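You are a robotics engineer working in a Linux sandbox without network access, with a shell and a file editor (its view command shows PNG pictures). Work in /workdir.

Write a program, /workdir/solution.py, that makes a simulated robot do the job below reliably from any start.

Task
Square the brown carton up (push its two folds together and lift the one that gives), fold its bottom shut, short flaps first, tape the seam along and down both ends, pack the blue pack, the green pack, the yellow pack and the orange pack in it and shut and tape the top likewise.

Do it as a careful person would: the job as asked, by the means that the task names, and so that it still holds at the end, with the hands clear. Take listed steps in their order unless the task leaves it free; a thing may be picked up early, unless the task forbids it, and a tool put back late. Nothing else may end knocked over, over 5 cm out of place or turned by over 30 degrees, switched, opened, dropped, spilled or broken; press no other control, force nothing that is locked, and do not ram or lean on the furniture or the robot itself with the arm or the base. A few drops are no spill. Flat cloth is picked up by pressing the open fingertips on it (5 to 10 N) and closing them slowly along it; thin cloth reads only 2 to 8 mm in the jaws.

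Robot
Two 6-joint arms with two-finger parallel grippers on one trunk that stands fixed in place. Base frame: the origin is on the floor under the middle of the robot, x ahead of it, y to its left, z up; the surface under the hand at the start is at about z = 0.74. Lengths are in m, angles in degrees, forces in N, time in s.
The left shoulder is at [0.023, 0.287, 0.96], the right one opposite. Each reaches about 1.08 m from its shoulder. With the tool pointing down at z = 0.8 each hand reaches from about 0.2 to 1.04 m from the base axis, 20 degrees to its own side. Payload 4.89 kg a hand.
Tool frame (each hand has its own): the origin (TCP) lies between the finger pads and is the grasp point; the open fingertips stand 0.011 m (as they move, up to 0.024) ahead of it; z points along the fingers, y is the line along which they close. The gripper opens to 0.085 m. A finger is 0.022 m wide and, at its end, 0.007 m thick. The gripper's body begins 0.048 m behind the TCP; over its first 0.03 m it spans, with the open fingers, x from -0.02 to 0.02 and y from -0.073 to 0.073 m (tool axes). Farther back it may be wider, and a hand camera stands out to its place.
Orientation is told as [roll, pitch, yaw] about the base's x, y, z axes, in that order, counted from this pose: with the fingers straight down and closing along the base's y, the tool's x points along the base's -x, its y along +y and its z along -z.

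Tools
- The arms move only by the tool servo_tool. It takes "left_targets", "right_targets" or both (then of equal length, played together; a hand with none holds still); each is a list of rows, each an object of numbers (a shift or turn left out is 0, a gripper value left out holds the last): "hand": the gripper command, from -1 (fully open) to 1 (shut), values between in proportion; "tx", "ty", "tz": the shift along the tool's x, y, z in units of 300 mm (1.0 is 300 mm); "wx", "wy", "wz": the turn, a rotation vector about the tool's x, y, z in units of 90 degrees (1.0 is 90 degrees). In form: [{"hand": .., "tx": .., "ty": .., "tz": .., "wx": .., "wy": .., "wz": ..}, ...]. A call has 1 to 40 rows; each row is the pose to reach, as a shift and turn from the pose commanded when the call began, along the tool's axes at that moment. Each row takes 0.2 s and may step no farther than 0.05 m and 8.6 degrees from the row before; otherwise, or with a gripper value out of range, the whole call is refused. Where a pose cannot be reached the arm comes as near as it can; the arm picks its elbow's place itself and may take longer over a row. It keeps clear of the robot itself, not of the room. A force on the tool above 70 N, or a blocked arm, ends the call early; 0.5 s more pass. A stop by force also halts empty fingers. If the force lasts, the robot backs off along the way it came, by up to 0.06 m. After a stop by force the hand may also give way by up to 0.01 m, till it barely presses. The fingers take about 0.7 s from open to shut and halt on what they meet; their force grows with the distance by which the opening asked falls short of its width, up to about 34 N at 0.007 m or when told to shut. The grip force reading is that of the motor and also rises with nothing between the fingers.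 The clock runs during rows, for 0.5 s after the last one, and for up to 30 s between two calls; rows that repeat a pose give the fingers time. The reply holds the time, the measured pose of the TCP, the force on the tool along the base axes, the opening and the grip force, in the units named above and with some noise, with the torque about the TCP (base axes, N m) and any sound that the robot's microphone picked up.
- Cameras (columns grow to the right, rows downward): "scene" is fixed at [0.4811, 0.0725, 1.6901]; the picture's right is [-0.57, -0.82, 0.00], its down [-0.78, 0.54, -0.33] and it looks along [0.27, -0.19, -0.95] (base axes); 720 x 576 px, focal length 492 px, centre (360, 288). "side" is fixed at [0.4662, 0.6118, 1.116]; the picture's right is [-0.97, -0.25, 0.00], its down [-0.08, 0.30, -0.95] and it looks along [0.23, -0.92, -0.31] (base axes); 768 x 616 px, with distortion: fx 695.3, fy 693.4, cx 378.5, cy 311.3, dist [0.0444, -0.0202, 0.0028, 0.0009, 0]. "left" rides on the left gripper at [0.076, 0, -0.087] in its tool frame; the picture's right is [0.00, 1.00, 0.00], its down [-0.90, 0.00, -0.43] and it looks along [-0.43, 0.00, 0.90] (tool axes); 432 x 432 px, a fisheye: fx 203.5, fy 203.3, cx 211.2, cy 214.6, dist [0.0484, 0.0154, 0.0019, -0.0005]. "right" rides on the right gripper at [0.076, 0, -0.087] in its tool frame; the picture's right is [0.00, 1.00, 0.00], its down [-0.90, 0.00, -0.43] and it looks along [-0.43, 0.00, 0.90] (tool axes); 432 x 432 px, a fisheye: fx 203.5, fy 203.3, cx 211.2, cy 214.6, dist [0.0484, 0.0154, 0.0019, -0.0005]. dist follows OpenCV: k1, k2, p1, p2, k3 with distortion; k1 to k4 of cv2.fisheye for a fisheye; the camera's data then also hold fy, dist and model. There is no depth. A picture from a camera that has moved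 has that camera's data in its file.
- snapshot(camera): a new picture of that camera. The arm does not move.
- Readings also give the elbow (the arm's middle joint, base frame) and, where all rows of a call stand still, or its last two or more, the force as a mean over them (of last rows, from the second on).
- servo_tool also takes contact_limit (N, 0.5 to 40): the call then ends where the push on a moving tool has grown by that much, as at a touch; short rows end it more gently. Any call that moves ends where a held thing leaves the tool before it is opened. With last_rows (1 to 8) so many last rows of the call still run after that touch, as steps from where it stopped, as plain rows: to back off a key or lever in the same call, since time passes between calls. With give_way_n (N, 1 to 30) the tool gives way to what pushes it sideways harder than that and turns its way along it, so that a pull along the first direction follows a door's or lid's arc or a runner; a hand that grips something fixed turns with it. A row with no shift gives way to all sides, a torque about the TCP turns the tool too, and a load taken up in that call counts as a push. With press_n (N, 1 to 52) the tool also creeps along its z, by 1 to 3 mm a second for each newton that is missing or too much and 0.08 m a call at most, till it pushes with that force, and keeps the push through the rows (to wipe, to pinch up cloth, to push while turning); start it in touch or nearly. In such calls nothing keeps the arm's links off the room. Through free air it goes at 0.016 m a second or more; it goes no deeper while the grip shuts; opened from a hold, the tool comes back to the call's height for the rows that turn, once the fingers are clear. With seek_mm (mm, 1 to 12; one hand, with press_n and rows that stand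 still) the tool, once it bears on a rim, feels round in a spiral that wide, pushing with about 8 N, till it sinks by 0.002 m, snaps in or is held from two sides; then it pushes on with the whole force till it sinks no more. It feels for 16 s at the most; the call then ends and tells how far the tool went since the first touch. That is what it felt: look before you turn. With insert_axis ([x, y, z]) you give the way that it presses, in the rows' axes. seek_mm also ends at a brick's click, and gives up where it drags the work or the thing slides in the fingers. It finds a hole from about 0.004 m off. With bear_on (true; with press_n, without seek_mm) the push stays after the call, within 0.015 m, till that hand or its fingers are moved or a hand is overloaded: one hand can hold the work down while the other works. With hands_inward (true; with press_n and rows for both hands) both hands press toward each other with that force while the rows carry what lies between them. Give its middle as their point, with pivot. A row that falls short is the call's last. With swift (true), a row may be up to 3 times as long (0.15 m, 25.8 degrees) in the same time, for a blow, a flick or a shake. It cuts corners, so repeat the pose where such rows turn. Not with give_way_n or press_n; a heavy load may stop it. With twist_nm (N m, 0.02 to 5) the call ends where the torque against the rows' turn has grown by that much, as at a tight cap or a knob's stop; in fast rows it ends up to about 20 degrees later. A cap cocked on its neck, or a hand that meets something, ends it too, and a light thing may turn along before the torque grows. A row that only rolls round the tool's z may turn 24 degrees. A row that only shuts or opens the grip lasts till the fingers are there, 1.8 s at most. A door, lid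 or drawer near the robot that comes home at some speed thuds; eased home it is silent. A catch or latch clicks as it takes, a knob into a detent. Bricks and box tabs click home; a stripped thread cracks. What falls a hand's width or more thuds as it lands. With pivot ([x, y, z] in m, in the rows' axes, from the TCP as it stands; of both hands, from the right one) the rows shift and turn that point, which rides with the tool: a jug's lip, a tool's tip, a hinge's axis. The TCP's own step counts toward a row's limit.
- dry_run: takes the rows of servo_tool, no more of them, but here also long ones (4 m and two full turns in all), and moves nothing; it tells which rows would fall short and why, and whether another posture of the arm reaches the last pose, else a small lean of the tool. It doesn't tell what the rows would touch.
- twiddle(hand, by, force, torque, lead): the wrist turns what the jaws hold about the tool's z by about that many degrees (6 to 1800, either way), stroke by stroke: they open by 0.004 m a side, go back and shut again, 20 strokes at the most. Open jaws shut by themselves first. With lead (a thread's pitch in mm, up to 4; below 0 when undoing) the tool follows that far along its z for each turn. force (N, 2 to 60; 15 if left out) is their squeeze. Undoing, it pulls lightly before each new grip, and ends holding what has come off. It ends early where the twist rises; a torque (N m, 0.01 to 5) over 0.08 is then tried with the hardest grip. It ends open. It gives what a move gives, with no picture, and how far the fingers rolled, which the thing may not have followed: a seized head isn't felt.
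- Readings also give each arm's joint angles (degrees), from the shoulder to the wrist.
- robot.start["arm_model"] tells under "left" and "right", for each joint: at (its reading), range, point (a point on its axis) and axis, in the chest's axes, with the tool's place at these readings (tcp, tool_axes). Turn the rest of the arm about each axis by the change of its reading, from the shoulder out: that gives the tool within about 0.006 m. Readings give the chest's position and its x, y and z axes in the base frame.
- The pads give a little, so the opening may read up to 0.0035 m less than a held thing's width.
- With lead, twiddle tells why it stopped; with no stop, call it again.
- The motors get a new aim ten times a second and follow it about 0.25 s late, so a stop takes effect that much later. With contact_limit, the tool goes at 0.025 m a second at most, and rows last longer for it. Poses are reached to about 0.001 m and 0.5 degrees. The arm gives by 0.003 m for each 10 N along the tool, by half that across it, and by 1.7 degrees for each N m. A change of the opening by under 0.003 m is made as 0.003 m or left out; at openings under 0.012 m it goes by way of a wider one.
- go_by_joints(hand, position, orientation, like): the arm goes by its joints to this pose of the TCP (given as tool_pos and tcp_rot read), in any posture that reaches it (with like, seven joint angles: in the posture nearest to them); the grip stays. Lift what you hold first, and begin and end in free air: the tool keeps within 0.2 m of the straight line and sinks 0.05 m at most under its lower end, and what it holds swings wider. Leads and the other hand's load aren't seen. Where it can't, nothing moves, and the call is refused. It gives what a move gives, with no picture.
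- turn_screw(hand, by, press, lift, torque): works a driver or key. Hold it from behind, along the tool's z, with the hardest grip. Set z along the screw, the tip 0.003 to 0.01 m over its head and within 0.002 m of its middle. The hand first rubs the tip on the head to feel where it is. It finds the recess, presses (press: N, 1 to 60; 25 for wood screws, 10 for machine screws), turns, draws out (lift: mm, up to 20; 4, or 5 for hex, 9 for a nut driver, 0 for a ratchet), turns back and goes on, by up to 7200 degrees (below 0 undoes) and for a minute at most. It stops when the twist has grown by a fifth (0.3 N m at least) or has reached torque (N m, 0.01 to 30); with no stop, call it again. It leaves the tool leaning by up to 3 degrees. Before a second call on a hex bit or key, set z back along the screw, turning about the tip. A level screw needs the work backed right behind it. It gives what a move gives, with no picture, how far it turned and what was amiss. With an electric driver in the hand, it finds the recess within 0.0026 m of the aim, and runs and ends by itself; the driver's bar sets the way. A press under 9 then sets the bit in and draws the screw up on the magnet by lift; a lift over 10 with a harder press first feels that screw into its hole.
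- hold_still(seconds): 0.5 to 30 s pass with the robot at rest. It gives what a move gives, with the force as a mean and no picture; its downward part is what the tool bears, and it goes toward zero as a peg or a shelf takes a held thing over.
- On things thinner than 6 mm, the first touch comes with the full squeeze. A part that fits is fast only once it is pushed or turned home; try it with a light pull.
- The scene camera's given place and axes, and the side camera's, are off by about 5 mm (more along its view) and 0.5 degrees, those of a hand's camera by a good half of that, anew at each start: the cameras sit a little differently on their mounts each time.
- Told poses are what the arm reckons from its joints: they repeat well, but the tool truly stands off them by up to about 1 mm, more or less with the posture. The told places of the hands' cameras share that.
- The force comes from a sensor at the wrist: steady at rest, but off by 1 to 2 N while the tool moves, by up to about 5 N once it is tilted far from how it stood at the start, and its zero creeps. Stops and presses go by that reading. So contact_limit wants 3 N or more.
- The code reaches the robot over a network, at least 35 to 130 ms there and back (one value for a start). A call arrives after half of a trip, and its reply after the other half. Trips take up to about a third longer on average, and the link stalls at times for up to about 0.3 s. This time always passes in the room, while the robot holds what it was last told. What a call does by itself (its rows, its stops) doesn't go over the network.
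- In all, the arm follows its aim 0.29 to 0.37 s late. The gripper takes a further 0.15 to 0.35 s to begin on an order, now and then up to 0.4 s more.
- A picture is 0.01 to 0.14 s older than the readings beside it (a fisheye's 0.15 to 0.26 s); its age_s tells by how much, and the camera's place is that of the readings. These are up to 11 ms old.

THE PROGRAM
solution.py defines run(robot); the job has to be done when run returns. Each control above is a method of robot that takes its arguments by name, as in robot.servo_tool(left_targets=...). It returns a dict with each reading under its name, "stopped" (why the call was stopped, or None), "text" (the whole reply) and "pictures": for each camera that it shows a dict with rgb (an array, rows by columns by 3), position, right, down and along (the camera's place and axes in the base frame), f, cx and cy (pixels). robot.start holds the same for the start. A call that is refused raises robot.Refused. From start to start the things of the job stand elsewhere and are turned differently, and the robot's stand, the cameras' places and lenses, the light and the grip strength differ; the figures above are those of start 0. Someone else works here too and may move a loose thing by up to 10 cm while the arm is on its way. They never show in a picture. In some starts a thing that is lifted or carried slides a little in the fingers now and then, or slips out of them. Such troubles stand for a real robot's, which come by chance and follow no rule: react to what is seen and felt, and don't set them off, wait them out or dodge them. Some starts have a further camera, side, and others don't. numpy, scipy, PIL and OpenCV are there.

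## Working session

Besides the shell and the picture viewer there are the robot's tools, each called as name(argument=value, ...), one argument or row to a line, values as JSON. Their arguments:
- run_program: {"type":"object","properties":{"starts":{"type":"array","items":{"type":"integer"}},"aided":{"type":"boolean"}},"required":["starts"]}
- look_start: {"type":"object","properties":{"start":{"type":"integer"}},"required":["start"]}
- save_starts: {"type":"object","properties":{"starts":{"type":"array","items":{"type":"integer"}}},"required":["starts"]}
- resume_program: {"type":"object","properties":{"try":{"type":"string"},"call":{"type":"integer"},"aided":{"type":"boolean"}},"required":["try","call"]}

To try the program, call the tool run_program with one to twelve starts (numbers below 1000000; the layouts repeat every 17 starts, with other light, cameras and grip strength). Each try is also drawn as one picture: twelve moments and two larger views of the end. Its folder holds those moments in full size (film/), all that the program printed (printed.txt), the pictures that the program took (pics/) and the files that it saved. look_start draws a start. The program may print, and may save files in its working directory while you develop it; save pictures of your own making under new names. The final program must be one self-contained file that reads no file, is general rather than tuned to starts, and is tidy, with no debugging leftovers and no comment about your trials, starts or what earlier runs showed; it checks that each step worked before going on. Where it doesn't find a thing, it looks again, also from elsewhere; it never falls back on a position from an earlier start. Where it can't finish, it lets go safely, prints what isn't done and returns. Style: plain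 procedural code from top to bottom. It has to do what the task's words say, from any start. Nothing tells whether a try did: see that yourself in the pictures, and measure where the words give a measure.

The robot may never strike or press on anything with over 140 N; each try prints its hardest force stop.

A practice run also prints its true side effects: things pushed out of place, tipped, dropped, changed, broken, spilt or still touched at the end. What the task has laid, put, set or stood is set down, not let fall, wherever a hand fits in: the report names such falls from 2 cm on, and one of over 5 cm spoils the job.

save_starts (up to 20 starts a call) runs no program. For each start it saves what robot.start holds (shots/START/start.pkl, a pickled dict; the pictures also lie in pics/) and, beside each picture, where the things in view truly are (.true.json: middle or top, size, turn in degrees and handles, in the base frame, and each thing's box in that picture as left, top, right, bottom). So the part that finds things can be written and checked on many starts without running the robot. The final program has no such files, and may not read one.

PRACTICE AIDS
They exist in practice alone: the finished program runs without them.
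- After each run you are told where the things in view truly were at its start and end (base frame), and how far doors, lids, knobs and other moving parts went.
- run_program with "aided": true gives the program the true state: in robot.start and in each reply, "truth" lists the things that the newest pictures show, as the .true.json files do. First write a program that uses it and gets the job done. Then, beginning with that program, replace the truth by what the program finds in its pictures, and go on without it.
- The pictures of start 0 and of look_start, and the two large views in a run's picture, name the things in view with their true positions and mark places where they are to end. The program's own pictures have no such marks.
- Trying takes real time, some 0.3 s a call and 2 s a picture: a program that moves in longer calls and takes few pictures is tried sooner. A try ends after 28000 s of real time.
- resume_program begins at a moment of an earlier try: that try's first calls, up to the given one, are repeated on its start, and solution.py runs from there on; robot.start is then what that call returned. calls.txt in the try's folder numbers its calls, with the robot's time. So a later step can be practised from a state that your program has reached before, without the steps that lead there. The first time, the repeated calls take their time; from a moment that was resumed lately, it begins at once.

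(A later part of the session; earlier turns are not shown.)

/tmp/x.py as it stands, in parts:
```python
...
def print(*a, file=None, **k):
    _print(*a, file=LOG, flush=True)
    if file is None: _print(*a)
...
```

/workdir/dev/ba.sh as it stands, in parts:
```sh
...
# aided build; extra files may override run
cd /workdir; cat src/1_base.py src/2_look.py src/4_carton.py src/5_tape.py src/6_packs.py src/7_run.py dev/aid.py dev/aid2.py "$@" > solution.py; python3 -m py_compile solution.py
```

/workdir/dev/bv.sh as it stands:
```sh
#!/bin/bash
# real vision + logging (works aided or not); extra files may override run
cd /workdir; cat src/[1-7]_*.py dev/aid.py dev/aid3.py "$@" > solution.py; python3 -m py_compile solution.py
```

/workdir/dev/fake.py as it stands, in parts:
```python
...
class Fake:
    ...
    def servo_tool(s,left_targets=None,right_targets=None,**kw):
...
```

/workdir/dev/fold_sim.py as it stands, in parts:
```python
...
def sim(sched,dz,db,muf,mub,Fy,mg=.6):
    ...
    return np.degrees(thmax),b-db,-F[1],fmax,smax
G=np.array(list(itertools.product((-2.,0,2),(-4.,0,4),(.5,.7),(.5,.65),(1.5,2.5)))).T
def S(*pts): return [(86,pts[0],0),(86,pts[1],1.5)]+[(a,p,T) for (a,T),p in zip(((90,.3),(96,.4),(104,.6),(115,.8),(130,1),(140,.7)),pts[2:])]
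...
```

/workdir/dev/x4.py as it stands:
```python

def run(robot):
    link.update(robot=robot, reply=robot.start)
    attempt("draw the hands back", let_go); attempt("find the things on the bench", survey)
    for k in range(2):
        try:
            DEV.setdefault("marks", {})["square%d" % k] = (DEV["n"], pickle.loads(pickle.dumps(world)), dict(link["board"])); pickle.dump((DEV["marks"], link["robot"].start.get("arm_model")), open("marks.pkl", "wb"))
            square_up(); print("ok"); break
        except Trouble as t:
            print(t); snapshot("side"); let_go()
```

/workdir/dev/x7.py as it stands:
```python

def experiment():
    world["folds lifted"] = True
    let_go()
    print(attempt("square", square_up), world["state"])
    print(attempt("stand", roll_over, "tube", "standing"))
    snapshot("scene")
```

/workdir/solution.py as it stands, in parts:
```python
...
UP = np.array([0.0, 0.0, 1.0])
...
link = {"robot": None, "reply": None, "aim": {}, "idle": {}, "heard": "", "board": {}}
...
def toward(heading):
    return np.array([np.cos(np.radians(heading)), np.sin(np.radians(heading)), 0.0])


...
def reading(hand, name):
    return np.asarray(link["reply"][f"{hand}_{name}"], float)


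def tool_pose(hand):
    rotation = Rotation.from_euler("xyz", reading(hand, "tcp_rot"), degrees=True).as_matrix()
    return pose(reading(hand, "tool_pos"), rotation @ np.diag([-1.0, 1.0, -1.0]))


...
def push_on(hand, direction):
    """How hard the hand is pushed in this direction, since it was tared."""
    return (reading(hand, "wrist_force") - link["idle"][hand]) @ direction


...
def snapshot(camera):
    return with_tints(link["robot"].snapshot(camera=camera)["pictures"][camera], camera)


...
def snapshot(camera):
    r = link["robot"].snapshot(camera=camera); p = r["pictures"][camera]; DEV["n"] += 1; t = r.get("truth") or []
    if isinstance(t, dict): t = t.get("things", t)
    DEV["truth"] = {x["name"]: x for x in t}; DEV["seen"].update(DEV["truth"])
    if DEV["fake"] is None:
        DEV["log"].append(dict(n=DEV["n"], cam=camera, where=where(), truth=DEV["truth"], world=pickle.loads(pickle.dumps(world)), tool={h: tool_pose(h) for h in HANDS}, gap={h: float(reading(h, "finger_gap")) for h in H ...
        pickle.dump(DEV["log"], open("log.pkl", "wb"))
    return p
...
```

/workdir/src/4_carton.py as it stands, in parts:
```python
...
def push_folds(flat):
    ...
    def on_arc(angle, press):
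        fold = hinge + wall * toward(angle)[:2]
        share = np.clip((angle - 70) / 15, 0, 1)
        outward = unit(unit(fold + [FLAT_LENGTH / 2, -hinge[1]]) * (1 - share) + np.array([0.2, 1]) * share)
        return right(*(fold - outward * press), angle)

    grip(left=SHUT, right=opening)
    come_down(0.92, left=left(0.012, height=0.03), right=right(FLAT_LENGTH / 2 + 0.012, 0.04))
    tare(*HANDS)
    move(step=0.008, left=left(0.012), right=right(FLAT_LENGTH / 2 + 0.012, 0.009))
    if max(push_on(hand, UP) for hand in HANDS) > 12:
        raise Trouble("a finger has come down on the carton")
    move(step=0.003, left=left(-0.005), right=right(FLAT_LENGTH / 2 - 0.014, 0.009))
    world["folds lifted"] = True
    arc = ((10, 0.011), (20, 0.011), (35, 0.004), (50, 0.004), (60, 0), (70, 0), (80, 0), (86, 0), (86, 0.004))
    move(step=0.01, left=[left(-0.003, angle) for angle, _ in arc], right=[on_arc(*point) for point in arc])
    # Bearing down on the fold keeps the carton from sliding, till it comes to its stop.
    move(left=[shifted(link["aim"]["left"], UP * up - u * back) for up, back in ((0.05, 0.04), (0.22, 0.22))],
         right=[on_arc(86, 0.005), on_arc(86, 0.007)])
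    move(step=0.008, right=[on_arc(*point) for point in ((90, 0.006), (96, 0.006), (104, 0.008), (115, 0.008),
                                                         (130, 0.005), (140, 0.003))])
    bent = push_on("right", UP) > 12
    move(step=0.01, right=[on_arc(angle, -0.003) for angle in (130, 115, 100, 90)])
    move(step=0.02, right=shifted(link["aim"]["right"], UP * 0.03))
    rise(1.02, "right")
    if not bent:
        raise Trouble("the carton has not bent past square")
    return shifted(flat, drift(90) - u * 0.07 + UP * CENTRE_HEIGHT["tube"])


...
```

```bash
cd /workdir && python3 - <<'E'
import re
s=open('dev/fold_sim.py').read()
s=s[:s.index('G=np.array')]
s+='''
G=np.array(list(itertools.product((-3.,-1,1,3),(-7.,-3,1,4),(.5,.7),(.5,.65),(1.5,2.5)))).T
def S(*pts,end=140): return [(86,pts[0],0),(86,pts[1],1.)]+[(a,p,T) for (a,T),p in zip(((90,.3),(96,.4),(104,.6),(115,.8),(130,1),(end,.7)),pts[2:])]
C={"062":S(4,4,5,6,8,8,5,3),"065":S(4,7,6,6,8,8,5,3),"G":S(5,5,6,7,8,8,5,3),"H":S(5,6,7,8,8,8,5,3),"I":S(6,6,7,8,8,7,5,3),"J":S(5,6,7,8,8,8,5,3,end=143),
   "K":S(4,6,7,8,8,7,5,3,end=143),"L":S(6,7,8,9,9,8,5,3,end=144),"M":S(4,4,6,7,8,8,5,3,end=142),"N":S(6,6,7,8,8,8,5,3,end=143)}
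def one(item):
    name,s=item
    th,b,Fv,fmax,smax=sim(s,*G); ok=th>133
    return ' '.join(map(str,(name,'ok %.2f'%ok.mean(),'bent>12 %.2f'%(Fv>12).mean(),'bent>7 %.2f'%(Fv>7).mean(),'slide %.0f..%.0f'%(b[ok].min(),b[ok].max()),'Fv med %.0f max force %.0f smax %.0f'%(np.median(Fv),fmax.max(),smax.max()),
          'fail dz',G[0][~ok].mean().round(1) if (~ok).any() else '', 'db', G[1][~ok].mean().round(1) if (~ok).any() else '')))
for i in C.items(): print(one(i))
'''
open('dev/fold_sim.py','w').write(s)
E
python3 dev/fold_sim.py
```

```text
062 ok 0.81 bent>12 0.77 bent>7 0.81 slide -16..-4 Fv med 16 max force 27 smax 16 fail dz 2.8 db -2.8
065 ok 0.88 bent>12 0.77 bent>7 0.86 slide -24..-4 Fv med 15 max force 26 smax 16 fail dz 2.8 db -3.6
G ok 0.94 bent>12 0.87 bent>7 0.94 slide -17..-4 Fv med 16 max force 27 smax 16 fail dz 3.0 db -4.0
H ok 0.95 bent>12 0.87 bent>7 0.95 slide -18..-4 Fv med 16 max force 29 smax 16 fail dz 3.0 db -5.7
I ok 0.98 bent>12 0.91 bent>7 0.98 slide -18..-3 Fv med 16 max force 28 smax 16 fail dz 3.0 db -7.0
J ok 0.95 bent>12 0.95 bent>7 0.95 slide -19..-5 Fv med 30 max force 43 smax 18 fail dz 3.0 db -5.7
K ok 0.86 bent>12 0.86 bent>7 0.86 slide -19..-4 Fv med 30 max force 43 smax 18 fail dz 2.8 db -3.1
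L ok 1.00 bent>12 1.00 bent>7 1.00 slide -21..-4 Fv med 32 max force 46 smax 20 fail dz  db 
M ok 0.81 bent>12 0.81 bent>7 0.81 slide -17..-4 Fv med 26 max force 38 smax 17 fail dz 2.8 db -2.8
N ok 0.98 bent>12 0.98 bent>7 0.98 slide -19..-4 Fv med 30 max force 43 smax 18 fail dz 3.0 db -7.0
```

```bash
cd /workdir && python3 - <<'E'
p='src/4_carton.py'
s=open(p).read()
for a,b in (("(86, 0), (86, 0.004))","(86, 0), (86, 0.005))"),
            ("right=[on_arc(86, 0.005), on_arc(86, 0.007)])","right=on_arc(86, 0.006))"),
            ("((90, 0.006), (96, 0.006), (104, 0.008), (115, 0.008),\n                                                         (130, 0.005), (140, 0.003))])",
             "((90, 0.007), (96, 0.008), (104, 0.008), (115, 0.008),\n                                                         (130, 0.005), (141, 0.003))])"),
            ('bent = push_on("right", UP) > 12','bent = push_on("right", UP) > 9')):
    assert a in s,a
    s=s.replace(a,b)
open(p,'w').write(s)
E
sed -n '/^def push_folds/,/^def square_up/p' src/4_carton.py | tail -24; bash dev/bv.sh dev/x7.py && python3 dev/res2.py 062_start120 33 && python3 -m py_compile solution.py
```

```text
    come_down(0.92, left=left(0.012, height=0.03), right=right(FLAT_LENGTH / 2 + 0.012, 0.04))
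    tare(*HANDS)
    move(step=0.008, left=left(0.012), right=right(FLAT_LENGTH / 2 + 0.012, 0.009))
    if max(push_on(hand, UP) for hand in HANDS) > 12:
        raise Trouble("a finger has come down on the carton")
    move(step=0.003, left=left(-0.005), right=right(FLAT_LENGTH / 2 - 0.014, 0.009))
    world["folds lifted"] = True
    arc = ((10, 0.011), (20, 0.011), (35, 0.004), (50, 0.004), (60, 0), (70, 0), (80, 0), (86, 0), (86, 0.005))
    move(step=0.01, left=[left(-0.003, angle) for angle, _ in arc], right=[on_arc(*point) for point in arc])
    # Bearing down on the fold keeps the carton from sliding, till it comes to its stop.
    move(left=[shifted(link["aim"]["left"], UP * up - u * back) for up, back in ((0.05, 0.04), (0.22, 0.22))],
         right=on_arc(86, 0.006))
    move(step=0.008, right=[on_arc(*point) for point in ((90, 0.007), (96, 0.008), (104, 0.008), (115, 0.008),
                                                         (130, 0.005), (141, 0.003))])
    bent = push_on("right", UP) > 9
    move(step=0.01, right=[on_arc(angle, -0.003) for angle in (130, 115, 100, 90)])
    move(step=0.02, right=shifted(link["aim"]["right"], UP * 0.03))
    rise(1.02, "right")
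    if not bent:
        raise Trouble("the carton has not bent past square")
    return shifted(flat, drift(90) - u * 0.07 + UP * CENTRE_HEIGHT["tube"])


def square_up():
```

resume_program(
  try="059_start120",
  call=47,
)

```text
start 120: the program ran to its end; ended at 192 s after 31 calls; force stops 0; side effects: none; picture: runs/066_start120/film.png
truly, at the start (base frame, m): brown carton middle [0.769, -0.147, 0.742], turned -72.0 degrees; blue pack middle [0.76, 0.042, 0.757], turned -166.0 degrees; brown carton inside top [0.729, -0.16, 0.818], turned -72.0 degrees; green pack middle [0.863, 0.034, 0.755], turned 162.0 degrees; yellow pack middle [0.898, 0.149, 0.753], turned 161.0 degrees; orange pack middle [0.761, 0.16, 0.754], turned 49.0 degrees; brown carton front bottom flap middle [0.687, -0.174, 0.742], turned to 0.0 degrees (shut 90.0, open 0.0); brown carton left bottom flap middle [0.681, -0.144, 0.748], turned to 0.0 degrees (shut 90.0, open 0.0); brown carton back bottom flap middle [0.735, -0.316, 0.751], turned to 0.0 degrees (shut 90.0, open 0.0); brown carton right bottom flap middle [0.748, -0.343, 0.744], turned to -0.0 degrees (shut 90.0, open 0.0); brown carton left wall middle [0.76, -0.118, 0.748], turned to 2.0 degrees (shut 90.0, open 0.0); brown carton back wall middle [0.816, -0.289, 0.751], turned to 178.0 degrees (shut 90.0, open 0.0); brown carton right wall middle [0.826, -0.318, 0.744], turned to 2.0 degrees (shut 90.0, open 0.0); brown carton left top flap middle [0.838, -0.092, 0.748], turned to 0.0 degrees (shut 90.0, open 0.0); brown carton front top flap middle [0.851, -0.119, 0.742], turned to 0.0 degrees (shut 90.0, open 0.0); brown carton back top flap middle [0.898, -0.262, 0.751], turned to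 0.0 degrees (shut 90.0, open 0.0)
truly, at the end (base frame, m): brown carton middle [0.697, -0.192, 0.864], turned -61.0 degrees; blue pack middle [0.76, 0.042, 0.757], turned -166.0 degrees; brown carton inside top [0.764, -0.155, 0.906], turned -61.0 degrees; green pack middle [0.863, 0.034, 0.755], turned 162.0 degrees; yellow pack middle [0.898, 0.149, 0.753], turned 161.0 degrees; orange pack middle [0.761, 0.16, 0.754], turned 49.0 degrees; brown carton left bottom flap middle [0.712, -0.061, 0.946], turned to 1.0 degrees (shut 90.0, open 0.0); brown carton left wall middle [0.712, -0.061, 0.864], turned to 90.7 degrees (shut 90.0, open 0.0); brown carton back bottom flap middle [0.831, -0.116, 0.95], turned to 0.0 degrees (shut 90.0, open 0.0); brown carton front bottom flap middle [0.698, -0.192, 0.95], turned to 0.2 degrees (shut 90.0, open 0.0); brown carton right bottom flap middle [0.816, -0.247, 0.946], turned to 0.0 degrees (shut 90.0, open 0.0); brown carton back wall middle [0.831, -0.116, 0.864], turned to 89.3 degrees (shut 90.0, open 0.0); brown carton left top flap middle [0.712, -0.061, 0.782], turned to 0.0 degrees (shut 90.0, open 0.0); brown carton right wall middle [0.816, -0.247, 0.864], turned to 90.7 degrees (shut 90.0, open 0.0); brown carton back top flap middle [0.83, -0.116, 0.778], turned to 1.0 degrees (shut 90.0, open 0.0); brown carton front top flap middle [0.697, -0.192, 0.778], turned to 0.1 degrees (shut 90.0, open 0.0)
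truly, parts that move: brown carton front bottom flap turns from 90 (shut) to 0 (open) degrees: 0 at the start, 0 to 0.2 on the way, 0.2 at the end; brown carton left bottom flap turns from 90 (shut) to 0 (open) degrees: 0 at the start, 0 to 1.1 on the way, 1 at the end; brown carton back bottom flap turns from 90 (shut) to 0 (open) degrees: 0 at the start, 0 to 0 on the way, 0 at the end; brown carton right bottom flap turns from 90 (shut) to 0 (open) degrees: -0 at the start, -0 to -0 on the way, 0 at the end; brown carton left wall turns from 90 (shut) to 0 (open) degrees: 2 at the start, 2 to 135.1 on the way, 90.7 at the end; brown carton back wall turns from 90 (shut) to 0 (open) degrees: 178 at the start, 45 to 178 on the way, 89.3 at the end; brown carton right wall turns from 90 (shut) to 0 (open) degrees: 2 at the start, 2 to 135.1 on the way, 90.7 at the end; brown carton left top flap turns from 90 (shut) to 0 (open) degrees: 0 at the start, 0 to 0 on the way, 0 at the end
solution.py:1588: RuntimeWarning: Mean of empty slice.
  A = np.array(A); B = np.array(B); R = Rotation.align_vectors(B - B.mean(0), A - A.mean(0))[0].as_matrix()
  ret = ret.dtype.type(ret / rcount)
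True tube
True
```

```bash
cd /workdir && bash dev/bv.sh dev/x4.py
```

```text
(no output)
```

run_program(
  starts=[4,16,27],
  aided=true,
)

```text
start 4: the program ran to its end; ended at 103 s after 46 calls; force stops 0; side effects: none; picture: runs/067_start4/film.png
truly, at the start (base frame, m): blue pack middle [0.705, 0.086, 0.757], turned -6.0 degrees; brown carton inside top [0.812, -0.112, 0.818], turned -84.0 degrees; green pack middle [0.814, 0.116, 0.755], turned -61.0 degrees; yellow pack middle [0.924, 0.195, 0.753], turned -68.0 degrees; orange pack middle [0.722, 0.224, 0.754], turned -47.0 degrees; brown carton right bottom flap middle [0.79, -0.296, 0.744], turned to -0.0 degrees (shut 90.0, open 0.0); brown carton back bottom flap middle [0.783, -0.266, 0.751], turned to 0.0 degrees (shut 90.0, open 0.0); brown carton right wall middle [0.872, -0.288, 0.744], turned to 2.0 degrees (shut 90.0, open 0.0); brown carton back wall middle [0.869, -0.257, 0.751], turned to 178.0 degrees (shut 90.0, open 0.0); red tape gun middle [0.903, -0.473, 0.769], turned 7.0 degrees; brown carton right top flap middle [0.954, -0.279, 0.744], turned to -0.0 degrees (shut 90.0, open 0.0); brown carton back top flap middle [0.955, -0.249, 0.751], turned to 0.0 degrees (shut 90.0, open 0.0); brown carton front bottom flap middle [0.768, -0.117, 0.742], turned to 0.0 degrees (shut 90.0, open 0.0); brown carton left bottom flap middle [0.769, -0.087, 0.748], turned to 0.0 degrees (shut 90.0, open 0.0); brown carton left wall middle [0.851, -0.078, 0.748], turned to 2.0 degrees (shut 90.0, open 0.0); yellow lead middle [0.788, -0.71, 0.743]
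truly, at the end (base frame, m): blue pack middle [0.705, 0.086, 0.757], turned -6.0 degrees; brown carton inside top [0.667, -0.176, 0.818], turned -89.0 degrees; green pack middle [0.814, 0.116, 0.755], turned -61.0 degrees; yellow pack middle [0.924, 0.195, 0.753], turned -68.0 degrees; orange pack middle [0.722, 0.224, 0.754], turned -47.0 degrees; brown carton back wall middle [0.71, -0.209, 0.892], turned to 102.9 degrees (shut 90.0, open 0.0); brown carton back bottom flap middle [0.623, -0.21, 0.892], turned to 0.0 degrees (shut 90.0, open 0.0); brown carton back top flap middle [0.796, -0.208, 0.892], turned to 0.0 degrees (shut 90.0, open 0.0); brown carton right wall middle [0.711, -0.299, 0.816], turned to 77.1 degrees (shut 90.0, open 0.0); brown carton right bottom flap middle [0.628, -0.3, 0.816], turned to -0.0 degrees (shut 90.0, open 0.0); brown carton right top flap middle [0.793, -0.298, 0.816], turned to -0.0 degrees (shut 90.0, open 0.0); brown carton left wall middle [0.708, -0.085, 0.817], turned to 77.1 degrees (shut 90.0, open 0.0); brown carton left bottom flap middle [0.626, -0.087, 0.817], turned to 0.3 degrees (shut 90.0, open 0.0); brown carton left top flap middle [0.791, -0.085, 0.817], turned to 0.0 degrees (shut 90.0, open 0.0); brown carton front bottom flap middle [0.623, -0.177, 0.742], turned to 0.2 degrees (shut 90.0, open 0.0); brown carton front top flap middle [0.796, -0.175, 0.742], turned to 0.1 degrees (shut 90.0, open 0.0)
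truly, parts that move: brown carton right bottom flap turns from 90 (shut) to 0 (open) degrees: -0 at the start, -0 to -0 on the way, -0 at the end; brown carton back bottom flap turns from 90 (shut) to 0 (open) degrees: 0 at the start, 0 to 0 on the way, 0 at the end; brown carton right wall turns from 90 (shut) to 0 (open) degrees: 2 at the start, 2 to 135 on the way, 77.1 at the end; brown carton back wall turns from 90 (shut) to 0 (open) degrees: 178 at the start, 45 to 178 on the way, 102.9 at the end; brown carton right top flap turns from 90 (shut) to 0 (open) degrees: -0 at the start, -0 to -0 on the way, -0 at the end; brown carton back top flap turns from 90 (shut) to 0 (open) degrees: 0 at the start, 0 to 0 on the way, 0 at the end; brown carton front bottom flap turns from 90 (shut) to 0 (open) degrees: 0 at the start, 0 to 0.2 on the way, 0.2 at the end; brown carton left bottom flap turns from 90 (shut) to 0 (open) degrees: 0 at the start, 0 to 0.3 on the way, 0.3 at the end
ok

start 16: the program ran to its end; ended at 102 s after 47 calls; force stops 0; side effects: none; picture: runs/067_start16/film.png
truly, at the start (base frame, m): blue pack middle [0.665, 0.065, 0.757], turned -115.0 degrees; brown carton inside top [0.745, -0.137, 0.818], turned -69.0 degrees; green pack middle [0.795, 0.107, 0.755], turned -18.0 degrees; yellow pack middle [0.938, 0.098, 0.753], turned 48.0 degrees; orange pack middle [0.743, 0.206, 0.754], turned 43.0 degrees; brown carton back bottom flap middle [0.758, -0.293, 0.751], turned to 0.0 degrees (shut 90.0, open 0.0); brown carton right bottom flap middle [0.772, -0.32, 0.744], turned to -0.0 degrees (shut 90.0, open 0.0); brown carton back wall middle [0.838, -0.262, 0.751], turned to 178.0 degrees (shut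 90.0, open 0.0); brown carton right wall middle [0.849, -0.29, 0.744], turned to 2.0 degrees (shut 90.0, open 0.0); red tape gun middle [0.901, -0.504, 0.769], turned -1.0 degrees; brown carton front bottom flap middle [0.704, -0.153, 0.742], turned to 0.0 degrees (shut 90.0, open 0.0); brown carton left bottom flap middle [0.697, -0.124, 0.748], turned to 0.0 degrees (shut 90.0, open 0.0); brown carton right top flap middle [0.926, -0.26, 0.744], turned to -0.0 degrees (shut 90.0, open 0.0); brown carton back top flap middle [0.919, -0.231, 0.751], turned to 0.0 degrees (shut 90.0, open 0.0); brown carton left wall middle [0.774, -0.094, 0.748], turned to 2.0 degrees (shut 90.0, open 0.0); yellow lead middle [0.738, -0.71, 0.743]
truly, at the end (base frame, m): blue pack middle [0.665, 0.065, 0.757], turned -115.0 degrees; brown carton inside top [0.624, -0.201, 0.818], turned -89.0 degrees; green pack middle [0.795, 0.107, 0.755], turned -18.0 degrees; yellow pack middle [0.938, 0.098, 0.753], turned 48.0 degrees; orange pack middle [0.743, 0.206, 0.754], turned 43.0 degrees; brown carton back wall middle [0.667, -0.229, 0.893], turned to 101.1 degrees (shut 90.0, open 0.0); brown carton back top flap middle [0.753, -0.227, 0.893], turned to 0.0 degrees (shut 90.0, open 0.0); brown carton back bottom flap middle [0.581, -0.231, 0.893], turned to 0.0 degrees (shut 90.0, open 0.0); brown carton right wall middle [0.669, -0.321, 0.817], turned to 78.9 degrees (shut 90.0, open 0.0); brown carton right top flap middle [0.752, -0.319, 0.817], turned to -0.0 degrees (shut 90.0, open 0.0); brown carton right bottom flap middle [0.587, -0.323, 0.817], turned to -0.0 degrees (shut 90.0, open 0.0); brown carton left wall middle [0.664, -0.108, 0.818], turned to 78.9 degrees (shut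 90.0, open 0.0); brown carton left bottom flap middle [0.582, -0.11, 0.818], turned to 0.0 degrees (shut 90.0, open 0.0); brown carton left top flap middle [0.747, -0.106, 0.818], turned to 0.0 degrees (shut 90.0, open 0.0); brown carton front top flap middle [0.753, -0.198, 0.742], turned to 0.1 degrees (shut 90.0, open 0.0); brown carton front bottom flap middle [0.58, -0.202, 0.742], turned to 0.2 degrees (shut 90.0, open 0.0)
truly, parts that move: brown carton back bottom flap turns from 90 (shut) to 0 (open) degrees: 0 at the start, 0 to 0 on the way, 0 at the end; brown carton right bottom flap turns from 90 (shut) to 0 (open) degrees: -0 at the start, -0 to -0 on the way, -0 at the end; brown carton back wall turns from 90 (shut) to 0 (open) degrees: 178 at the start, 45 to 178 on the way, 101.1 at the end; brown carton right wall turns from 90 (shut) to 0 (open) degrees: 2 at the start, 2 to 135.1 on the way, 78.9 at the end; brown carton front bottom flap turns from 90 (shut) to 0 (open) degrees: 0 at the start, 0 to 0.2 on the way, 0.2 at the end; brown carton left bottom flap turns from 90 (shut) to 0 (open) degrees: 0 at the start, 0 to 0 on the way, 0 at the end; brown carton right top flap turns from 90 (shut) to 0 (open) degrees: -0 at the start, -0 to -0 on the way, -0 at the end; brown carton back top flap turns from 90 (shut) to 0 (open) degrees: 0 at the start, 0 to 0 on the way, 0 at the end
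ok

start 27: the program ran to its end; ended at 156 s after 67 calls; force stops 0; side effects: none; picture: runs/067_start27/film.png
truly, at the start (base frame, m): brown carton middle [0.827, -0.314, 0.742], turned -66.0 degrees; blue pack middle [0.8, -0.103, 0.757], turned -9.0 degrees; brown carton inside top [0.788, -0.331, 0.818], turned -66.0 degrees; green pack middle [0.933, -0.106, 0.755], turned -156.0 degrees; yellow pack middle [0.885, 0.009, 0.753], turned 160.0 degrees; orange pack middle [0.776, -0.011, 0.754], turned 52.0 degrees; brown carton front bottom flap middle [0.748, -0.349, 0.742], turned to 0.0 degrees (shut 90.0, open 0.0); brown carton left bottom flap middle [0.739, -0.32, 0.748], turned to 0.0 degrees (shut 90.0, open 0.0); brown carton back bottom flap middle [0.808, -0.486, 0.751], turned to 0.0 degrees (shut 90.0, open 0.0); brown carton right bottom flap middle [0.824, -0.512, 0.744], turned to -0.0 degrees (shut 90.0, open 0.0); brown carton left wall middle [0.814, -0.286, 0.748], turned to 2.0 degrees (shut 90.0, open 0.0); brown carton back wall middle [0.887, -0.451, 0.751], turned to 178.0 degrees (shut 90.0, open 0.0)
truly, at the end (base frame, m): brown carton middle [0.769, -0.357, 0.742], turned -88.0 degrees; blue pack middle [0.8, -0.103, 0.757], turned -9.0 degrees; brown carton inside top [0.727, -0.358, 0.818], turned -88.0 degrees; green pack middle [0.933, -0.106, 0.755], turned -156.0 degrees; yellow pack middle [0.885, 0.009, 0.753], turned 160.0 degrees; orange pack middle [0.776, -0.011, 0.754], turned 52.0 degrees; brown carton back wall middle [0.77, -0.384, 0.893], turned to 100.4 degrees (shut 90.0, open 0.0); brown carton back bottom flap middle [0.683, -0.387, 0.893], turned to 0.0 degrees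 (shut 90.0, open 0.0); brown carton back top flap middle [0.856, -0.381, 0.893], turned to 0.0 degrees (shut 90.0, open 0.0); brown carton right wall middle [0.772, -0.477, 0.817], turned to 79.6 degrees (shut 90.0, open 0.0); brown carton right bottom flap middle [0.69, -0.48, 0.817], turned to -0.0 degrees (shut 90.0, open 0.0); brown carton right top flap middle [0.855, -0.475, 0.817], turned to -0.0 degrees (shut 90.0, open 0.0); brown carton left wall middle [0.766, -0.264, 0.818], turned to 79.6 degrees (shut 90.0, open 0.0); brown carton left bottom flap middle [0.684, -0.266, 0.818], turned to 0.2 degrees (shut 90.0, open 0.0); brown carton left top flap middle [0.848, -0.261, 0.818], turned to 0.0 degrees (shut 90.0, open 0.0); brown carton front bottom flap middle [0.682, -0.36, 0.742], turned to 0.2 degrees (shut 90.0, open 0.0)
truly, parts that move: brown carton front bottom flap turns from 90 (shut) to 0 (open) degrees: 0 at the start, 0 to 0.2 on the way, 0.2 at the end; brown carton left bottom flap turns from 90 (shut) to 0 (open) degrees: 0 at the start, 0 to 0.2 on the way, 0.2 at the end; brown carton back bottom flap turns from 90 (shut) to 0 (open) degrees: 0 at the start, 0 to 0 on the way, 0 at the end; brown carton right bottom flap turns from 90 (shut) to 0 (open) degrees: -0 at the start, -0 to -0 on the way, -0 at the end; brown carton left wall turns from 90 (shut) to 0 (open) degrees: 2 at the start, 2 to 135.1 on the way, 79.6 at the end; brown carton back wall turns from 90 (shut) to 0 (open) degrees: 178 at the start, 45 to 178 on the way, 100.4 at the end; brown carton left top flap turns from 90 (shut) to 0 (open) degrees: 0 at the start, 0 to 0 on the way, 0 at the end; brown carton front top flap turns from 90 (shut) to 0 (open) degrees: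 0 at the start, 0 to 0.2 on the way, 0.2 at the end
the carton has not bent past square
ok
```

```bash
cd /workdir && for d in runs/067_start*; do echo == $d; tail -8 $d/moves.txt | head -5 | cut -c1-200; done
```

```text
== runs/067_start16
41 t83 push_folds:903 square_up:934 | l [0.6598, -0.0411, 0.7657] F[-0.9, 25.9, 3.9] g0.0000 r [0.6736, -0.4215, 0.763] F[0.0, -28.2, -0.6] g0.0504 
42 t88 push_folds:906 square_up:934 | l [0.6602, -0.0972, 0.7669] F[1.1, 8.5, 0.1] g0.0000 r [0.6728, -0.3343, 0.9108] F[-0.5, -1.0, 15.2] g0.0513 
43 t90 push_folds:908 square_up:934 | l [0.6568, 0.1199, 0.9867] F[1.1, -0.3, 1.6] g0.0000 r [0.6725, -0.3341, 0.9056] F[0.4, 0.2, 5.7] g0.0504 
44 t96 push_folds:910 square_up:934 | l [0.6565, 0.1196, 0.9873] F[0.8, -0.1, 1.1] g0.0000 r [0.6716, -0.2105, 0.8609] F[-2.3, -10.7, 28.1] g0.0504 
45 t99 push_folds:913 square_up:934 | l [0.6569, 0.1195, 0.9869] F[1.0, 0.2, 1.1] g0.0000 r [0.6722, -0.3236, 0.9125] F[0.6, 3.1, -0.3] g0.0501 
== runs/067_start27
61 t137 push_folds:903 square_up:934 | l [0.7559, -0.2038, 0.7638] F[1.0, 4.7, -0.7] g0.0000 r [0.7716, -0.5707, 0.7628] F[-0.6, -4.4, 3.1] g0.0499 
62 t142 push_folds:906 square_up:934 | l [0.7576, -0.2553, 0.7667] F[0.2, 6.0, -2.1] g0.0000 r [0.7698, -0.4931, 0.9062] F[-0.5, -5.2, 5.3] g0.0499 
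63 t144 push_folds:908 square_up:934 | l [0.7512, -0.0375, 0.9865] F[1.3, -0.3, -1.0] g0.0000 r [0.7698, -0.4913, 0.9033] F[-1.3, -0.8, 2.7] g0.0504 
64 t149 push_folds:910 square_up:934 | l [0.7506, -0.0376, 0.9872] F[1.3, -0.4, -1.4] g0.0000 r [0.7673, -0.3679, 0.8606] F[-3.0, -9.9, 23.6] g0.0504 
65 t153 push_folds:913 square_up:934 | l [0.7512, -0.0378, 0.9866] F[1.5, -0.4, -2.0] g0.0000 r [0.7696, -0.4813, 0.9119] F[-0.3, 1.4, 0.5] g0.0499 
== runs/067_start4
40 t83 push_folds:903 square_up:934 | l [0.7002, -0.0207, 0.7657] F[-1.5, 22.2, 2.9] g0.0000 r [0.7106, -0.4013, 0.7629] F[0.0, -22.2, -0.2] g0.0500 
41 t88 push_folds:906 square_up:934 | l [0.6995, -0.0765, 0.767] F[-1.1, 9.1, 0.1] g0.0000 r [0.7103, -0.315, 0.9116] F[-2.9, -5.0, 14.9] g0.0504 
42 t91 push_folds:908 square_up:934 | l [0.6989, 0.1401, 0.9878] F[-1.1, 0.6, 1.0] g0.0000 r [0.7095, -0.3144, 0.9056] F[-1.5, -2.5, 5.1] g0.0500 
43 t96 push_folds:910 square_up:934 | l [0.6985, 0.1398, 0.9882] F[-0.8, 0.9, 1.3] g0.0000 r [0.709, -0.19, 0.8573] F[-2.5, -10.1, 16.6] g0.0500 
44 t100 push_folds:913 square_up:934 | l [0.6988, 0.1396, 0.988] F[-0.8, 0.0, 1.3] g0.0000 r [0.71, -0.3043, 0.9126] F[-0.7, -1.2, 1.1] g0.0500 
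```

```bash
cd /workdir && sed -n '/push_folds/,$p' runs/067_start27/moves.txt | cut -c1-220 | head -24; grep ">>" runs/067_start27/moves.txt | grep carton | cut -c1-200; sed -n 36,50p runs/067_start27/calls.txt | tr '\n' ';'
```

```text
38 t79 grip:305 push_folds:897 square_up:934 | l [0.7308, -0.2513, 0.9185] F[1.4, -1.3, -1.6] g0.0000 r [0.7996, -0.3882, 1.0326] F[-0.6, 0.5, -0.5] g0.0504 
39 t83 travel:328 come_down:335 push_folds:898 | l [0.751, -0.1928, 0.9211] F[1.1, -1.5, -1.3] g0.0000 r [0.7728, -0.5977, 0.9194] F[-0.7, 0.5, -0.2] g0.0504 
40 t85 come_down:336 push_folds:898 square_up:934 | l [0.7511, -0.1925, 0.7951] F[1.1, -1.1, -0.9] g0.0000 r [0.7732, -0.5974, 0.7925] F[-0.6, -0.4, 1.1] g0.0504 
41 t86 push_folds:900 square_up:934 | l [0.7511, -0.1927, 0.7658] F[1.4, -1.0, -1.0] g0.0000 r [0.773, -0.5974, 0.7617] F[-0.4, 0.0, 0.9] g0.0504 
42 t89 push_folds:903 square_up:934 | l [0.7543, -0.2003, 0.7655] F[-0.2, 22.7, 0.2] g0.0000 r [0.7725, -0.5808, 0.763] F[-0.2, -24.7, -0.6] g0.0504 
43 t95 push_folds:906 square_up:934 | l [0.7551, -0.2578, 0.7677] F[0.6, 7.7, -2.8] g0.0000 r [0.7697, -0.4954, 0.9094] F[-0.7, -3.1, 12.3] g0.0504 
44 t98 push_folds:908 square_up:934 | l [0.7456, -0.04, 0.9876] F[0.9, 0.0, -1.9] g0.0000 r [0.7694, -0.4934, 0.9026] F[0.1, 1.0, 1.4] g0.0499 
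45 t103 push_folds:910 square_up:934 | l [0.7456, -0.04, 0.9879] F[0.7, -0.7, -2.1] g0.0000 r [0.765, -0.3665, 0.8508] F[0.1, 0.7, 1.0] g0.0499 
46 t106 push_folds:913 square_up:934 | l [0.7456, -0.04, 0.9879] F[1.0, -0.9, -1.9] g0.0000 r [0.7694, -0.4833, 0.9123] F[-1.1, 0.9, 0.3] g0.0499 
47 t108 push_folds:914 square_up:934 | l [0.7457, -0.04, 0.9878] F[1.0, -0.9, -2.2] g0.0000 r [0.7693, -0.4833, 0.9414] F[-0.3, 1.9, 0.2] g0.0499 
48 t109 rise:340 push_folds:915 square_up:934 | l [0.7456, -0.0401, 0.9878] F[1.0, -1.0, -1.7] g0.0000 r [0.7697, -0.484, 1.0195] F[0.0, 1.1, -0.4] g0.0499 
the carton has not bent past square
50 t111 withdraw:1486 let_go:1492 | l [0.7379, -0.0321, 1.0205] F[1.2, -0.6, -1.9] g0.0000 r [0.7697, -0.4836, 1.0198] F[-0.6, 1.7, 0.8] g0.0499 
51 t112 withdraw:1487 let_go:1492 | l [0.7376, -0.032, 1.0506] F[1.3, -0.4, -2.6] g0.0000 r [0.7697, -0.4836, 1.0199] F[-0.6, 1.5, 0.3] g0.0499 
52 t113 withdraw:1486 let_go:1497 | l [0.7377, -0.0321, 1.0504] F[1.2, -0.3, -2.6] g0.0000 r [0.7691, -0.465, 1.047] F[0.0, 1.3, 0.8] g0.0499 
53 t114 withdraw:1487 let_go:1497 | l [0.7377, -0.0321, 1.0505] F[1.3, -0.4, -2.4] g0.0000 r [0.7689, -0.465, 1.0498] F[0.1, 1.7, -0.3] g0.0499 
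54 t119 travel:328 park:348 let_go:1500 | l [0.3996, 0.4501, 1.1] F[0.6, -0.5, -0.5] g0.0000 r [0.4002, -0.4998, 1.0992] F[0.4, 0.3, 0.2] g0.0499 
55 t122 travel:328 look_at:449 search:458 | l [0.3998, 0.4501, 1.1004] F[0.8, -0.2, -0.6] g0.0000 r [0.8037, -0.3923, 1.1122] F[-0.8, 0.5, 0.3] g0.0499 
   >> 56 carton half open 0.56 [ 0.7674 -0.3933] -88.6 | moved 0.9 1.7 h-0.7 | err -1.5 -4.1 h-3.4  {'right wall': 32.6}
   >> 56 carton flat 0.54 [ 0.754  -0.4042] -89.8 | moved -12.5 -9.2 h-1.9 | err -14.6 -7.3 h-1.8 slots 0.00 {'right wall': 32.6}
   >> 56 carton tube 0.44 [ 0.784 -0.402] -89.5 | moved 17.5 -7.0 h-1.7 | err 15.1 -12.9 h-4.4  {'right wall': 32.6}
57 t125 grip:305 push_folds:897 square_up:934 | l [0.3999, 0.4499, 1.1004] F[0.3, -0.2, -0.5] g0.0000 r [0.8038, -0.3925, 1.1118] F[-0.6, 0.4, 0.3] g0.0499 
58 t131 travel:328 come_down:335 push_folds:898 | l [0.7544, -0.1905, 0.9183] F[1.9, -1.4, -0.9] g0.0000 r [0.7729, -0.5962, 0.9195] F[-0.6, 0.0, 0.3] g0.0499 
59 t133 come_down:336 push_folds:898 square_up:934 | l [0.7554, -0.1889, 0.793] F[1.6, -1.2, -1.1] g0.0000 r [0.7723, -0.5951, 0.7929] F[-0.4, 0.2, 0.3] g0.0499 
   >> 9 carton flat 0.59 [ 0.8595 -0.381 ] -64.8 | moved -6.5 -111.0 h25.2 | err 2.0 1.5 h1.2 slots 0.95 {'right wall': 2.0}
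   >> 11 carton flat 0.62 [ 0.853  -0.3827] -66.3 | moved -6.5 -1.7 h-1.5 | err -4.5 -0.2 h-0.3 slots 1.00 {'right wall': 2.0}
   >> 21 carton flat 0.61 [ 0.855  -0.3857] -67.0 | moved 2.0 -3.0 h-0.7 | err -2.5 -3.2 h-1.0 slots 1.00 {'right wall': 2.0}
   >> 37 carton flat 0.60 [ 0.7665 -0.395 ] -87.9 | moved 5.5 -5.0 h2.1 | err -1.4 -0.1 h-0.9 slots 1.00 {'right wall': 2.0}
   >> 56 carton half open 0.56 [ 0.7674 -0.3933] -88.6 | moved 0.9 1.7 h-0.7 | err -1.5 -4.1 h-3.4  {'right wall': 32.6}
   >> 56 carton flat 0.54 [ 0.754  -0.4042] -89.8 | moved -12.5 -9.2 h-1.9 | err -14.6 -7.3 h-1.8 slots 0.00 {'right wall': 32.6}
   >> 56 carton tube 0.44 [ 0.784 -0.402] -89.5 | moved 17.5 -7.0 h-1.7 | err 15.1 -12.9 h-4.4  {'right wall': 32.6}
36 76.8 s servo_tool;37 76.9 s snapshot;38 79.1 s servo_tool;39 83.1 s servo_tool;40 84.8 s servo_tool;41 86.4 s servo_tool;42 89.0 s servo_tool;43 95.1 s servo_tool;44 97.6 s servo_tool;45 102.6 s servo_tool;46 106.3 s servo_tool;47 107.5 s servo_tool;48 109.0 s servo_tool;49 109.2 s snapshot;50 110.8 s servo_tool;
```

View /workdir/runs/067_start27/film.png

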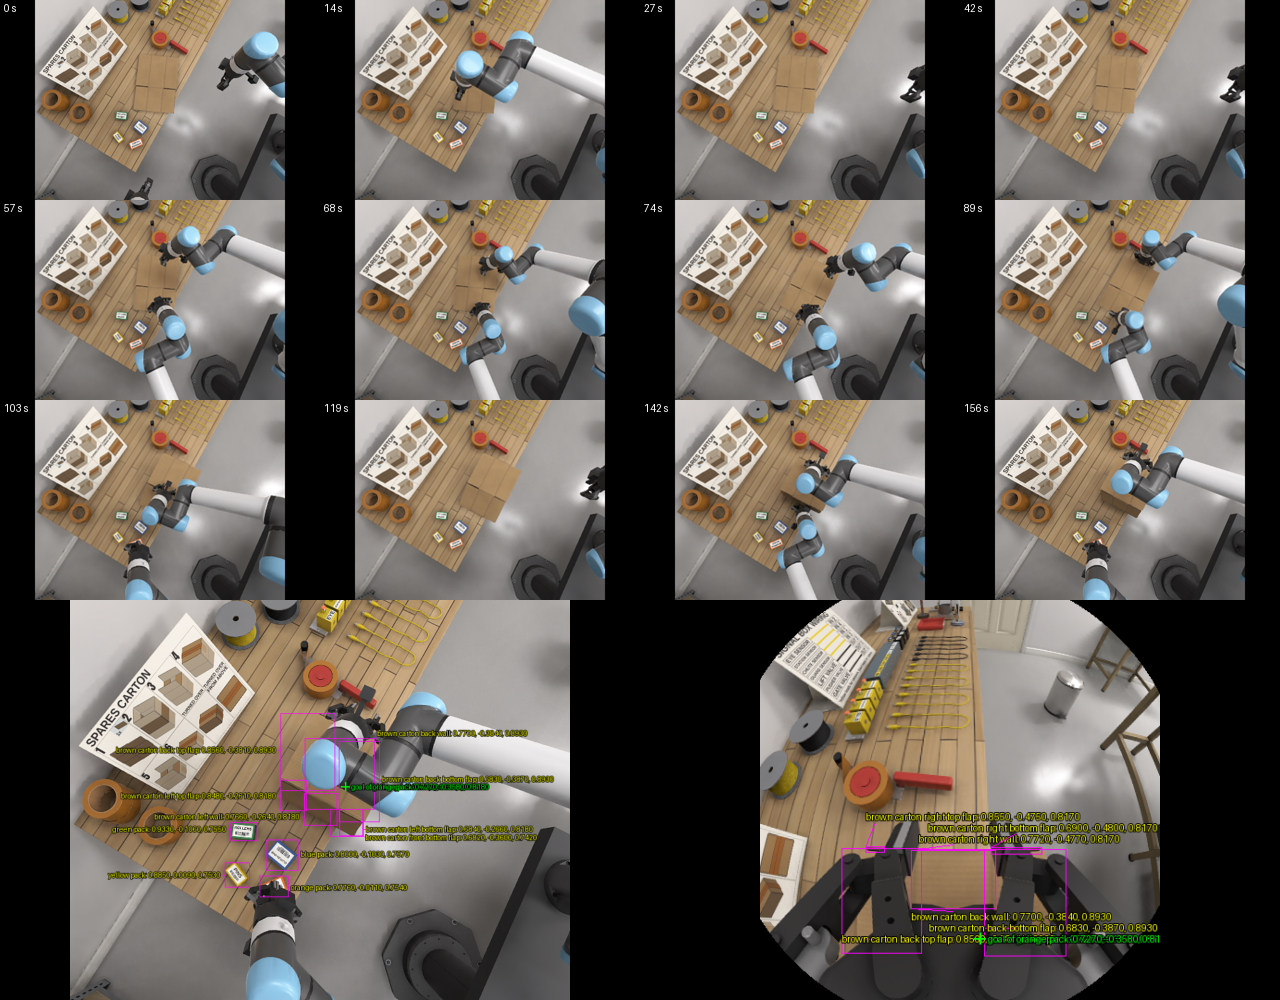

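```bash
cd /workdir && cat > dev/x8.py <<'E'

def state(tag, cam="right"):
    r = link["robot"].snapshot(camera=cam); o = {}
    for t in r["truth"]:
        if t["name"] in ("brown carton", "brown carton right wall", "brown carton back wall"): o[t["name"][13:18]] = (t["centre"], t.get("yaw"), t.get("now"), t.get("pivot"))
    print(tag, "L", tool_pose("left")[:3, 3], reading("left", "wrist_force"), "R", tool_pose("right")[:3, 3], reading("right", "wrist_force"), o)

def run(robot):
    link.update(robot=robot, reply=robot.start)
    state("start"); state("start", "scene"); state("start", "left")
    try: state("start", "side")
    except Exception as e: print(e)
    u = toward(-87.9); L, R = tool_pose("left"), tool_pose("right")
    for k in range(7):
        d = L[:3, :3].T @ (UP * 0.005 - u * 0.004) * (0.5 if k < 4 else 2) / 0.3
        link["reply"] = robot.servo_tool(left_targets=[dict(zip(("tx", "ty", "tz"), d.tolist()))])
        state(k)
E
cat src/[1-7]_*.py dev/x8.py > solution.py
```

```text
(no output)
```

resume_program(
  try="067_start27",
  call=43,
  aided=true,
)

```text
start 27: the program ran to its end; ended at 104 s after 18 calls; force stops 0; side effects: pk carton right is still touched; picture: runs/068_start27/film.png
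truly, at the start (base frame, m): brown carton middle [0.827, -0.314, 0.742], turned -66.0 degrees; blue pack middle [0.8, -0.103, 0.757], turned -9.0 degrees; brown carton inside top [0.788, -0.331, 0.818], turned -66.0 degrees; green pack middle [0.933, -0.106, 0.755], turned -156.0 degrees; yellow pack middle [0.885, 0.009, 0.753], turned 160.0 degrees; orange pack middle [0.776, -0.011, 0.754], turned 52.0 degrees; brown carton front bottom flap middle [0.748, -0.349, 0.742], turned to 0.0 degrees (shut 90.0, open 0.0); brown carton left bottom flap middle [0.739, -0.32, 0.748], turned to 0.0 degrees (shut 90.0, open 0.0); brown carton back bottom flap middle [0.808, -0.486, 0.751], turned to 0.0 degrees (shut 90.0, open 0.0); brown carton right bottom flap middle [0.824, -0.512, 0.744], turned to -0.0 degrees (shut 90.0, open 0.0); brown carton left wall middle [0.814, -0.286, 0.748], turned to 2.0 degrees (shut 90.0, open 0.0); brown carton back wall middle [0.887, -0.451, 0.751], turned to 178.0 degrees (shut 90.0, open 0.0)
truly, at the end (base frame, m): brown carton middle [0.768, -0.383, 0.742], turned -87.0 degrees; blue pack middle [0.8, -0.103, 0.757], turned -9.0 degrees; green pack middle [0.933, -0.106, 0.755], turned -156.0 degrees; yellow pack middle [0.885, 0.009, 0.753], turned 160.0 degrees; orange pack middle [0.776, -0.011, 0.754], turned 52.0 degrees; brown carton left wall middle [0.762, -0.275, 0.819], turned to 90.7 degrees (shut 90.0, open 0.0); brown carton right wall middle [0.773, -0.488, 0.819], turned to 90.7 degrees (shut 90.0, open 0.0); brown carton left bottom flap middle [0.68, -0.279, 0.819], turned to 0.1 degrees (shut 90.0, open 0.0); brown carton left top flap middle [0.844, -0.271, 0.819], turned to 0.0 degrees (shut 90.0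, open 0.0); brown carton back wall middle [0.767, -0.381, 0.895], turned to 89.3 degrees (shut 90.0, open 0.0); brown carton right bottom flap middle [0.691, -0.493, 0.818], turned to -0.0 degrees (shut 90.0, open 0.0); brown carton right top flap middle [0.855, -0.484, 0.819], turned to -0.0 degrees (shut 90.0, open 0.0); brown carton back bottom flap middle [0.681, -0.385, 0.895], turned to 0.0 degrees (shut 90.0, open 0.0); brown carton back top flap middle [0.854, -0.376, 0.895], turned to 0.0 degrees (shut 90.0, open 0.0); brown carton front bottom flap middle [0.681, -0.387, 0.742], turned to 0.2 degrees (shut 90.0, open 0.0); brown carton front top flap middle [0.854, -0.378, 0.742], turned to 0.1 degrees (shut 90.0, open 0.0)
truly, parts that move: brown carton front bottom flap turns from 90 (shut) to 0 (open) degrees: 0 at the start, 0 to 0.2 on the way, 0.2 at the end; brown carton left bottom flap turns from 90 (shut) to 0 (open) degrees: 0 at the start, 0 to 0.1 on the way, 0.1 at the end; brown carton back bottom flap turns from 90 (shut) to 0 (open) degrees: 0 at the start, 0 to 0 on the way, 0 at the end; brown carton right bottom flap turns from 90 (shut) to 0 (open) degrees: -0 at the start, -0 to -0 on the way, -0 at the end; brown carton left wall turns from 90 (shut) to 0 (open) degrees: 2 at the start, 2 to 92 on the way, 90.7 at the end; brown carton back wall turns from 90 (shut) to 0 (open) degrees: 178 at the start, 88 to 178 on the way, 89.3 at the end; brown carton left top flap turns from 90 (shut) to 0 (open) degrees: 0 at the start, 0 to 0 on the way, 0 at the end; brown carton front top flap turns from 90 (shut) to 0 (open) degrees: 0 at the start, 0 to 0.1 on the way, 0.1 at the end
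.7697 -0.4954  0.9095] [-0.7 -3.1 12.3] {'': ([0.768, -0.383, 0.747], -87.0, None, None), 'right': ([0.773, -0.492, 0.819], None, 91.1, [0.773, -0.488, 0.743]), 'back ': ([0.768, -0.387, 0.9], None, 88.9, [0.773, -0.492, 0.893])}
start L [ 0.7551 -0.2574  0.7677] [ 0.6  7.7 -2.8] R [ 0.7697 -0.4954  0.9095] [-0.7 -3.1 12.3] {'': ([0.768, -0.383, 0.747], -87.0, None, None), 'right': ([0.773, -0.492, 0.819], None, 91.1, [0.773, -0.488, 0.743]), 'back ': ([0.768, -0.387, 0.9], None, 88.9, [0.773, -0.492, 0.893])}
0 L [ 0.7544 -0.2574  0.77  ] [ 2.2  1.8 -3.6] R [ 0.7699 -0.495   0.9092] [ 0.2 -2.1 11.9] {'': ([0.768, -0.383, 0.748], -87.0, None, None), 'right': ([0.773, -0.491, 0.819], None, 92.0, [0.773, -0.488, 0.743]), 'back ': ([0.768, -0.386, 0.901], None, 88.0, [0.773, -0.491, 0.893])}
1 L [ 0.7539 -0.2562  0.7731] [ 1.4  1.6 -3.4] R [ 0.7699 -0.4946  0.9081] [-0.2 -1.7  9.8] {'': ([0.768, -0.383, 0.746], -87.0, None, None), 'right': ([0.773, -0.49, 0.819], None, 92.0, [0.773, -0.488, 0.743]), 'back ': ([0.767, -0.385, 0.9], None, 88.0, [0.773, -0.489, 0.893])}
2 L [ 0.7541 -0.2547  0.7766] [ 1.3  0.3 -2.2] R [ 0.7697 -0.4945  0.9071] [ 0.4 -0.9  7.9] {'': ([0.768, -0.383, 0.742], -87.0, None, None), 'right': ([0.773, -0.49, 0.819], None, 89.8, [0.773, -0.488, 0.743]), 'back ': ([0.767, -0.383, 0.895], None, 90.2, [0.773, -0.488, 0.893])}
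3 L [ 0.7539 -0.2524  0.7785] [ 1.2 -1.  -2. ] R [ 0.7693 -0.4939  0.9053] [-0.4  0.2  4.9] {'': ([0.768, -0.383, 0.742], -87.0, None, None), 'right': ([0.773, -0.489, 0.819], None, 90.5, [0.773, -0.488, 0.743]), 'back ': ([0.767, -0.381, 0.895], None, 89.5, [0.773, -0.486, 0.893])}
4 L [ 0.7541 -0.2445  0.7886] [ 1.4 -1.4 -2.5] R [ 0.7693 -0.4939  0.9049] [-0.7  0.1  4.5] {'': ([0.768, -0.383, 0.742], -87.0, None, None), 'right': ([0.773, -0.488, 0.819], None, 90.6, [0.773, -0.488, 0.743]), 'back ': ([0.767, -0.381, 0.895], None, 89.4, [0.773, -0.486, 0.893])}
5 L [ 0.7536 -0.2362  0.7988] [ 1.  -0.8 -2. ] R [ 0.7693 -0.4939  0.9048] [-0.5  0.2  3.7] {'': ([0.768, -0.383, 0.742], -87.0, None, None), 'right': ([0.773, -0.488, 0.819], None, 90.7, [0.773, -0.488, 0.743]), 'back ': ([0.767, -0.381, 0.895], None, 89.3, [0.773, -0.486, 0.893])}
6 L [ 0.7536 -0.2278  0.8083] [ 1.3 -0.7 -1.7] R [ 0.7695 -0.4939  0.9046] [-0.5  0.2  3.8] {'': ([0.768, -0.383, 0.742], -87.0, None, None), 'right': ([0.773, -0.488, 0.819], None, 90.7, [0.773, -0.488, 0.743]), 'back ': ([0.767, -0.381, 0.895], None, 89.3, [0.773, -0.485, 0.893])}
```

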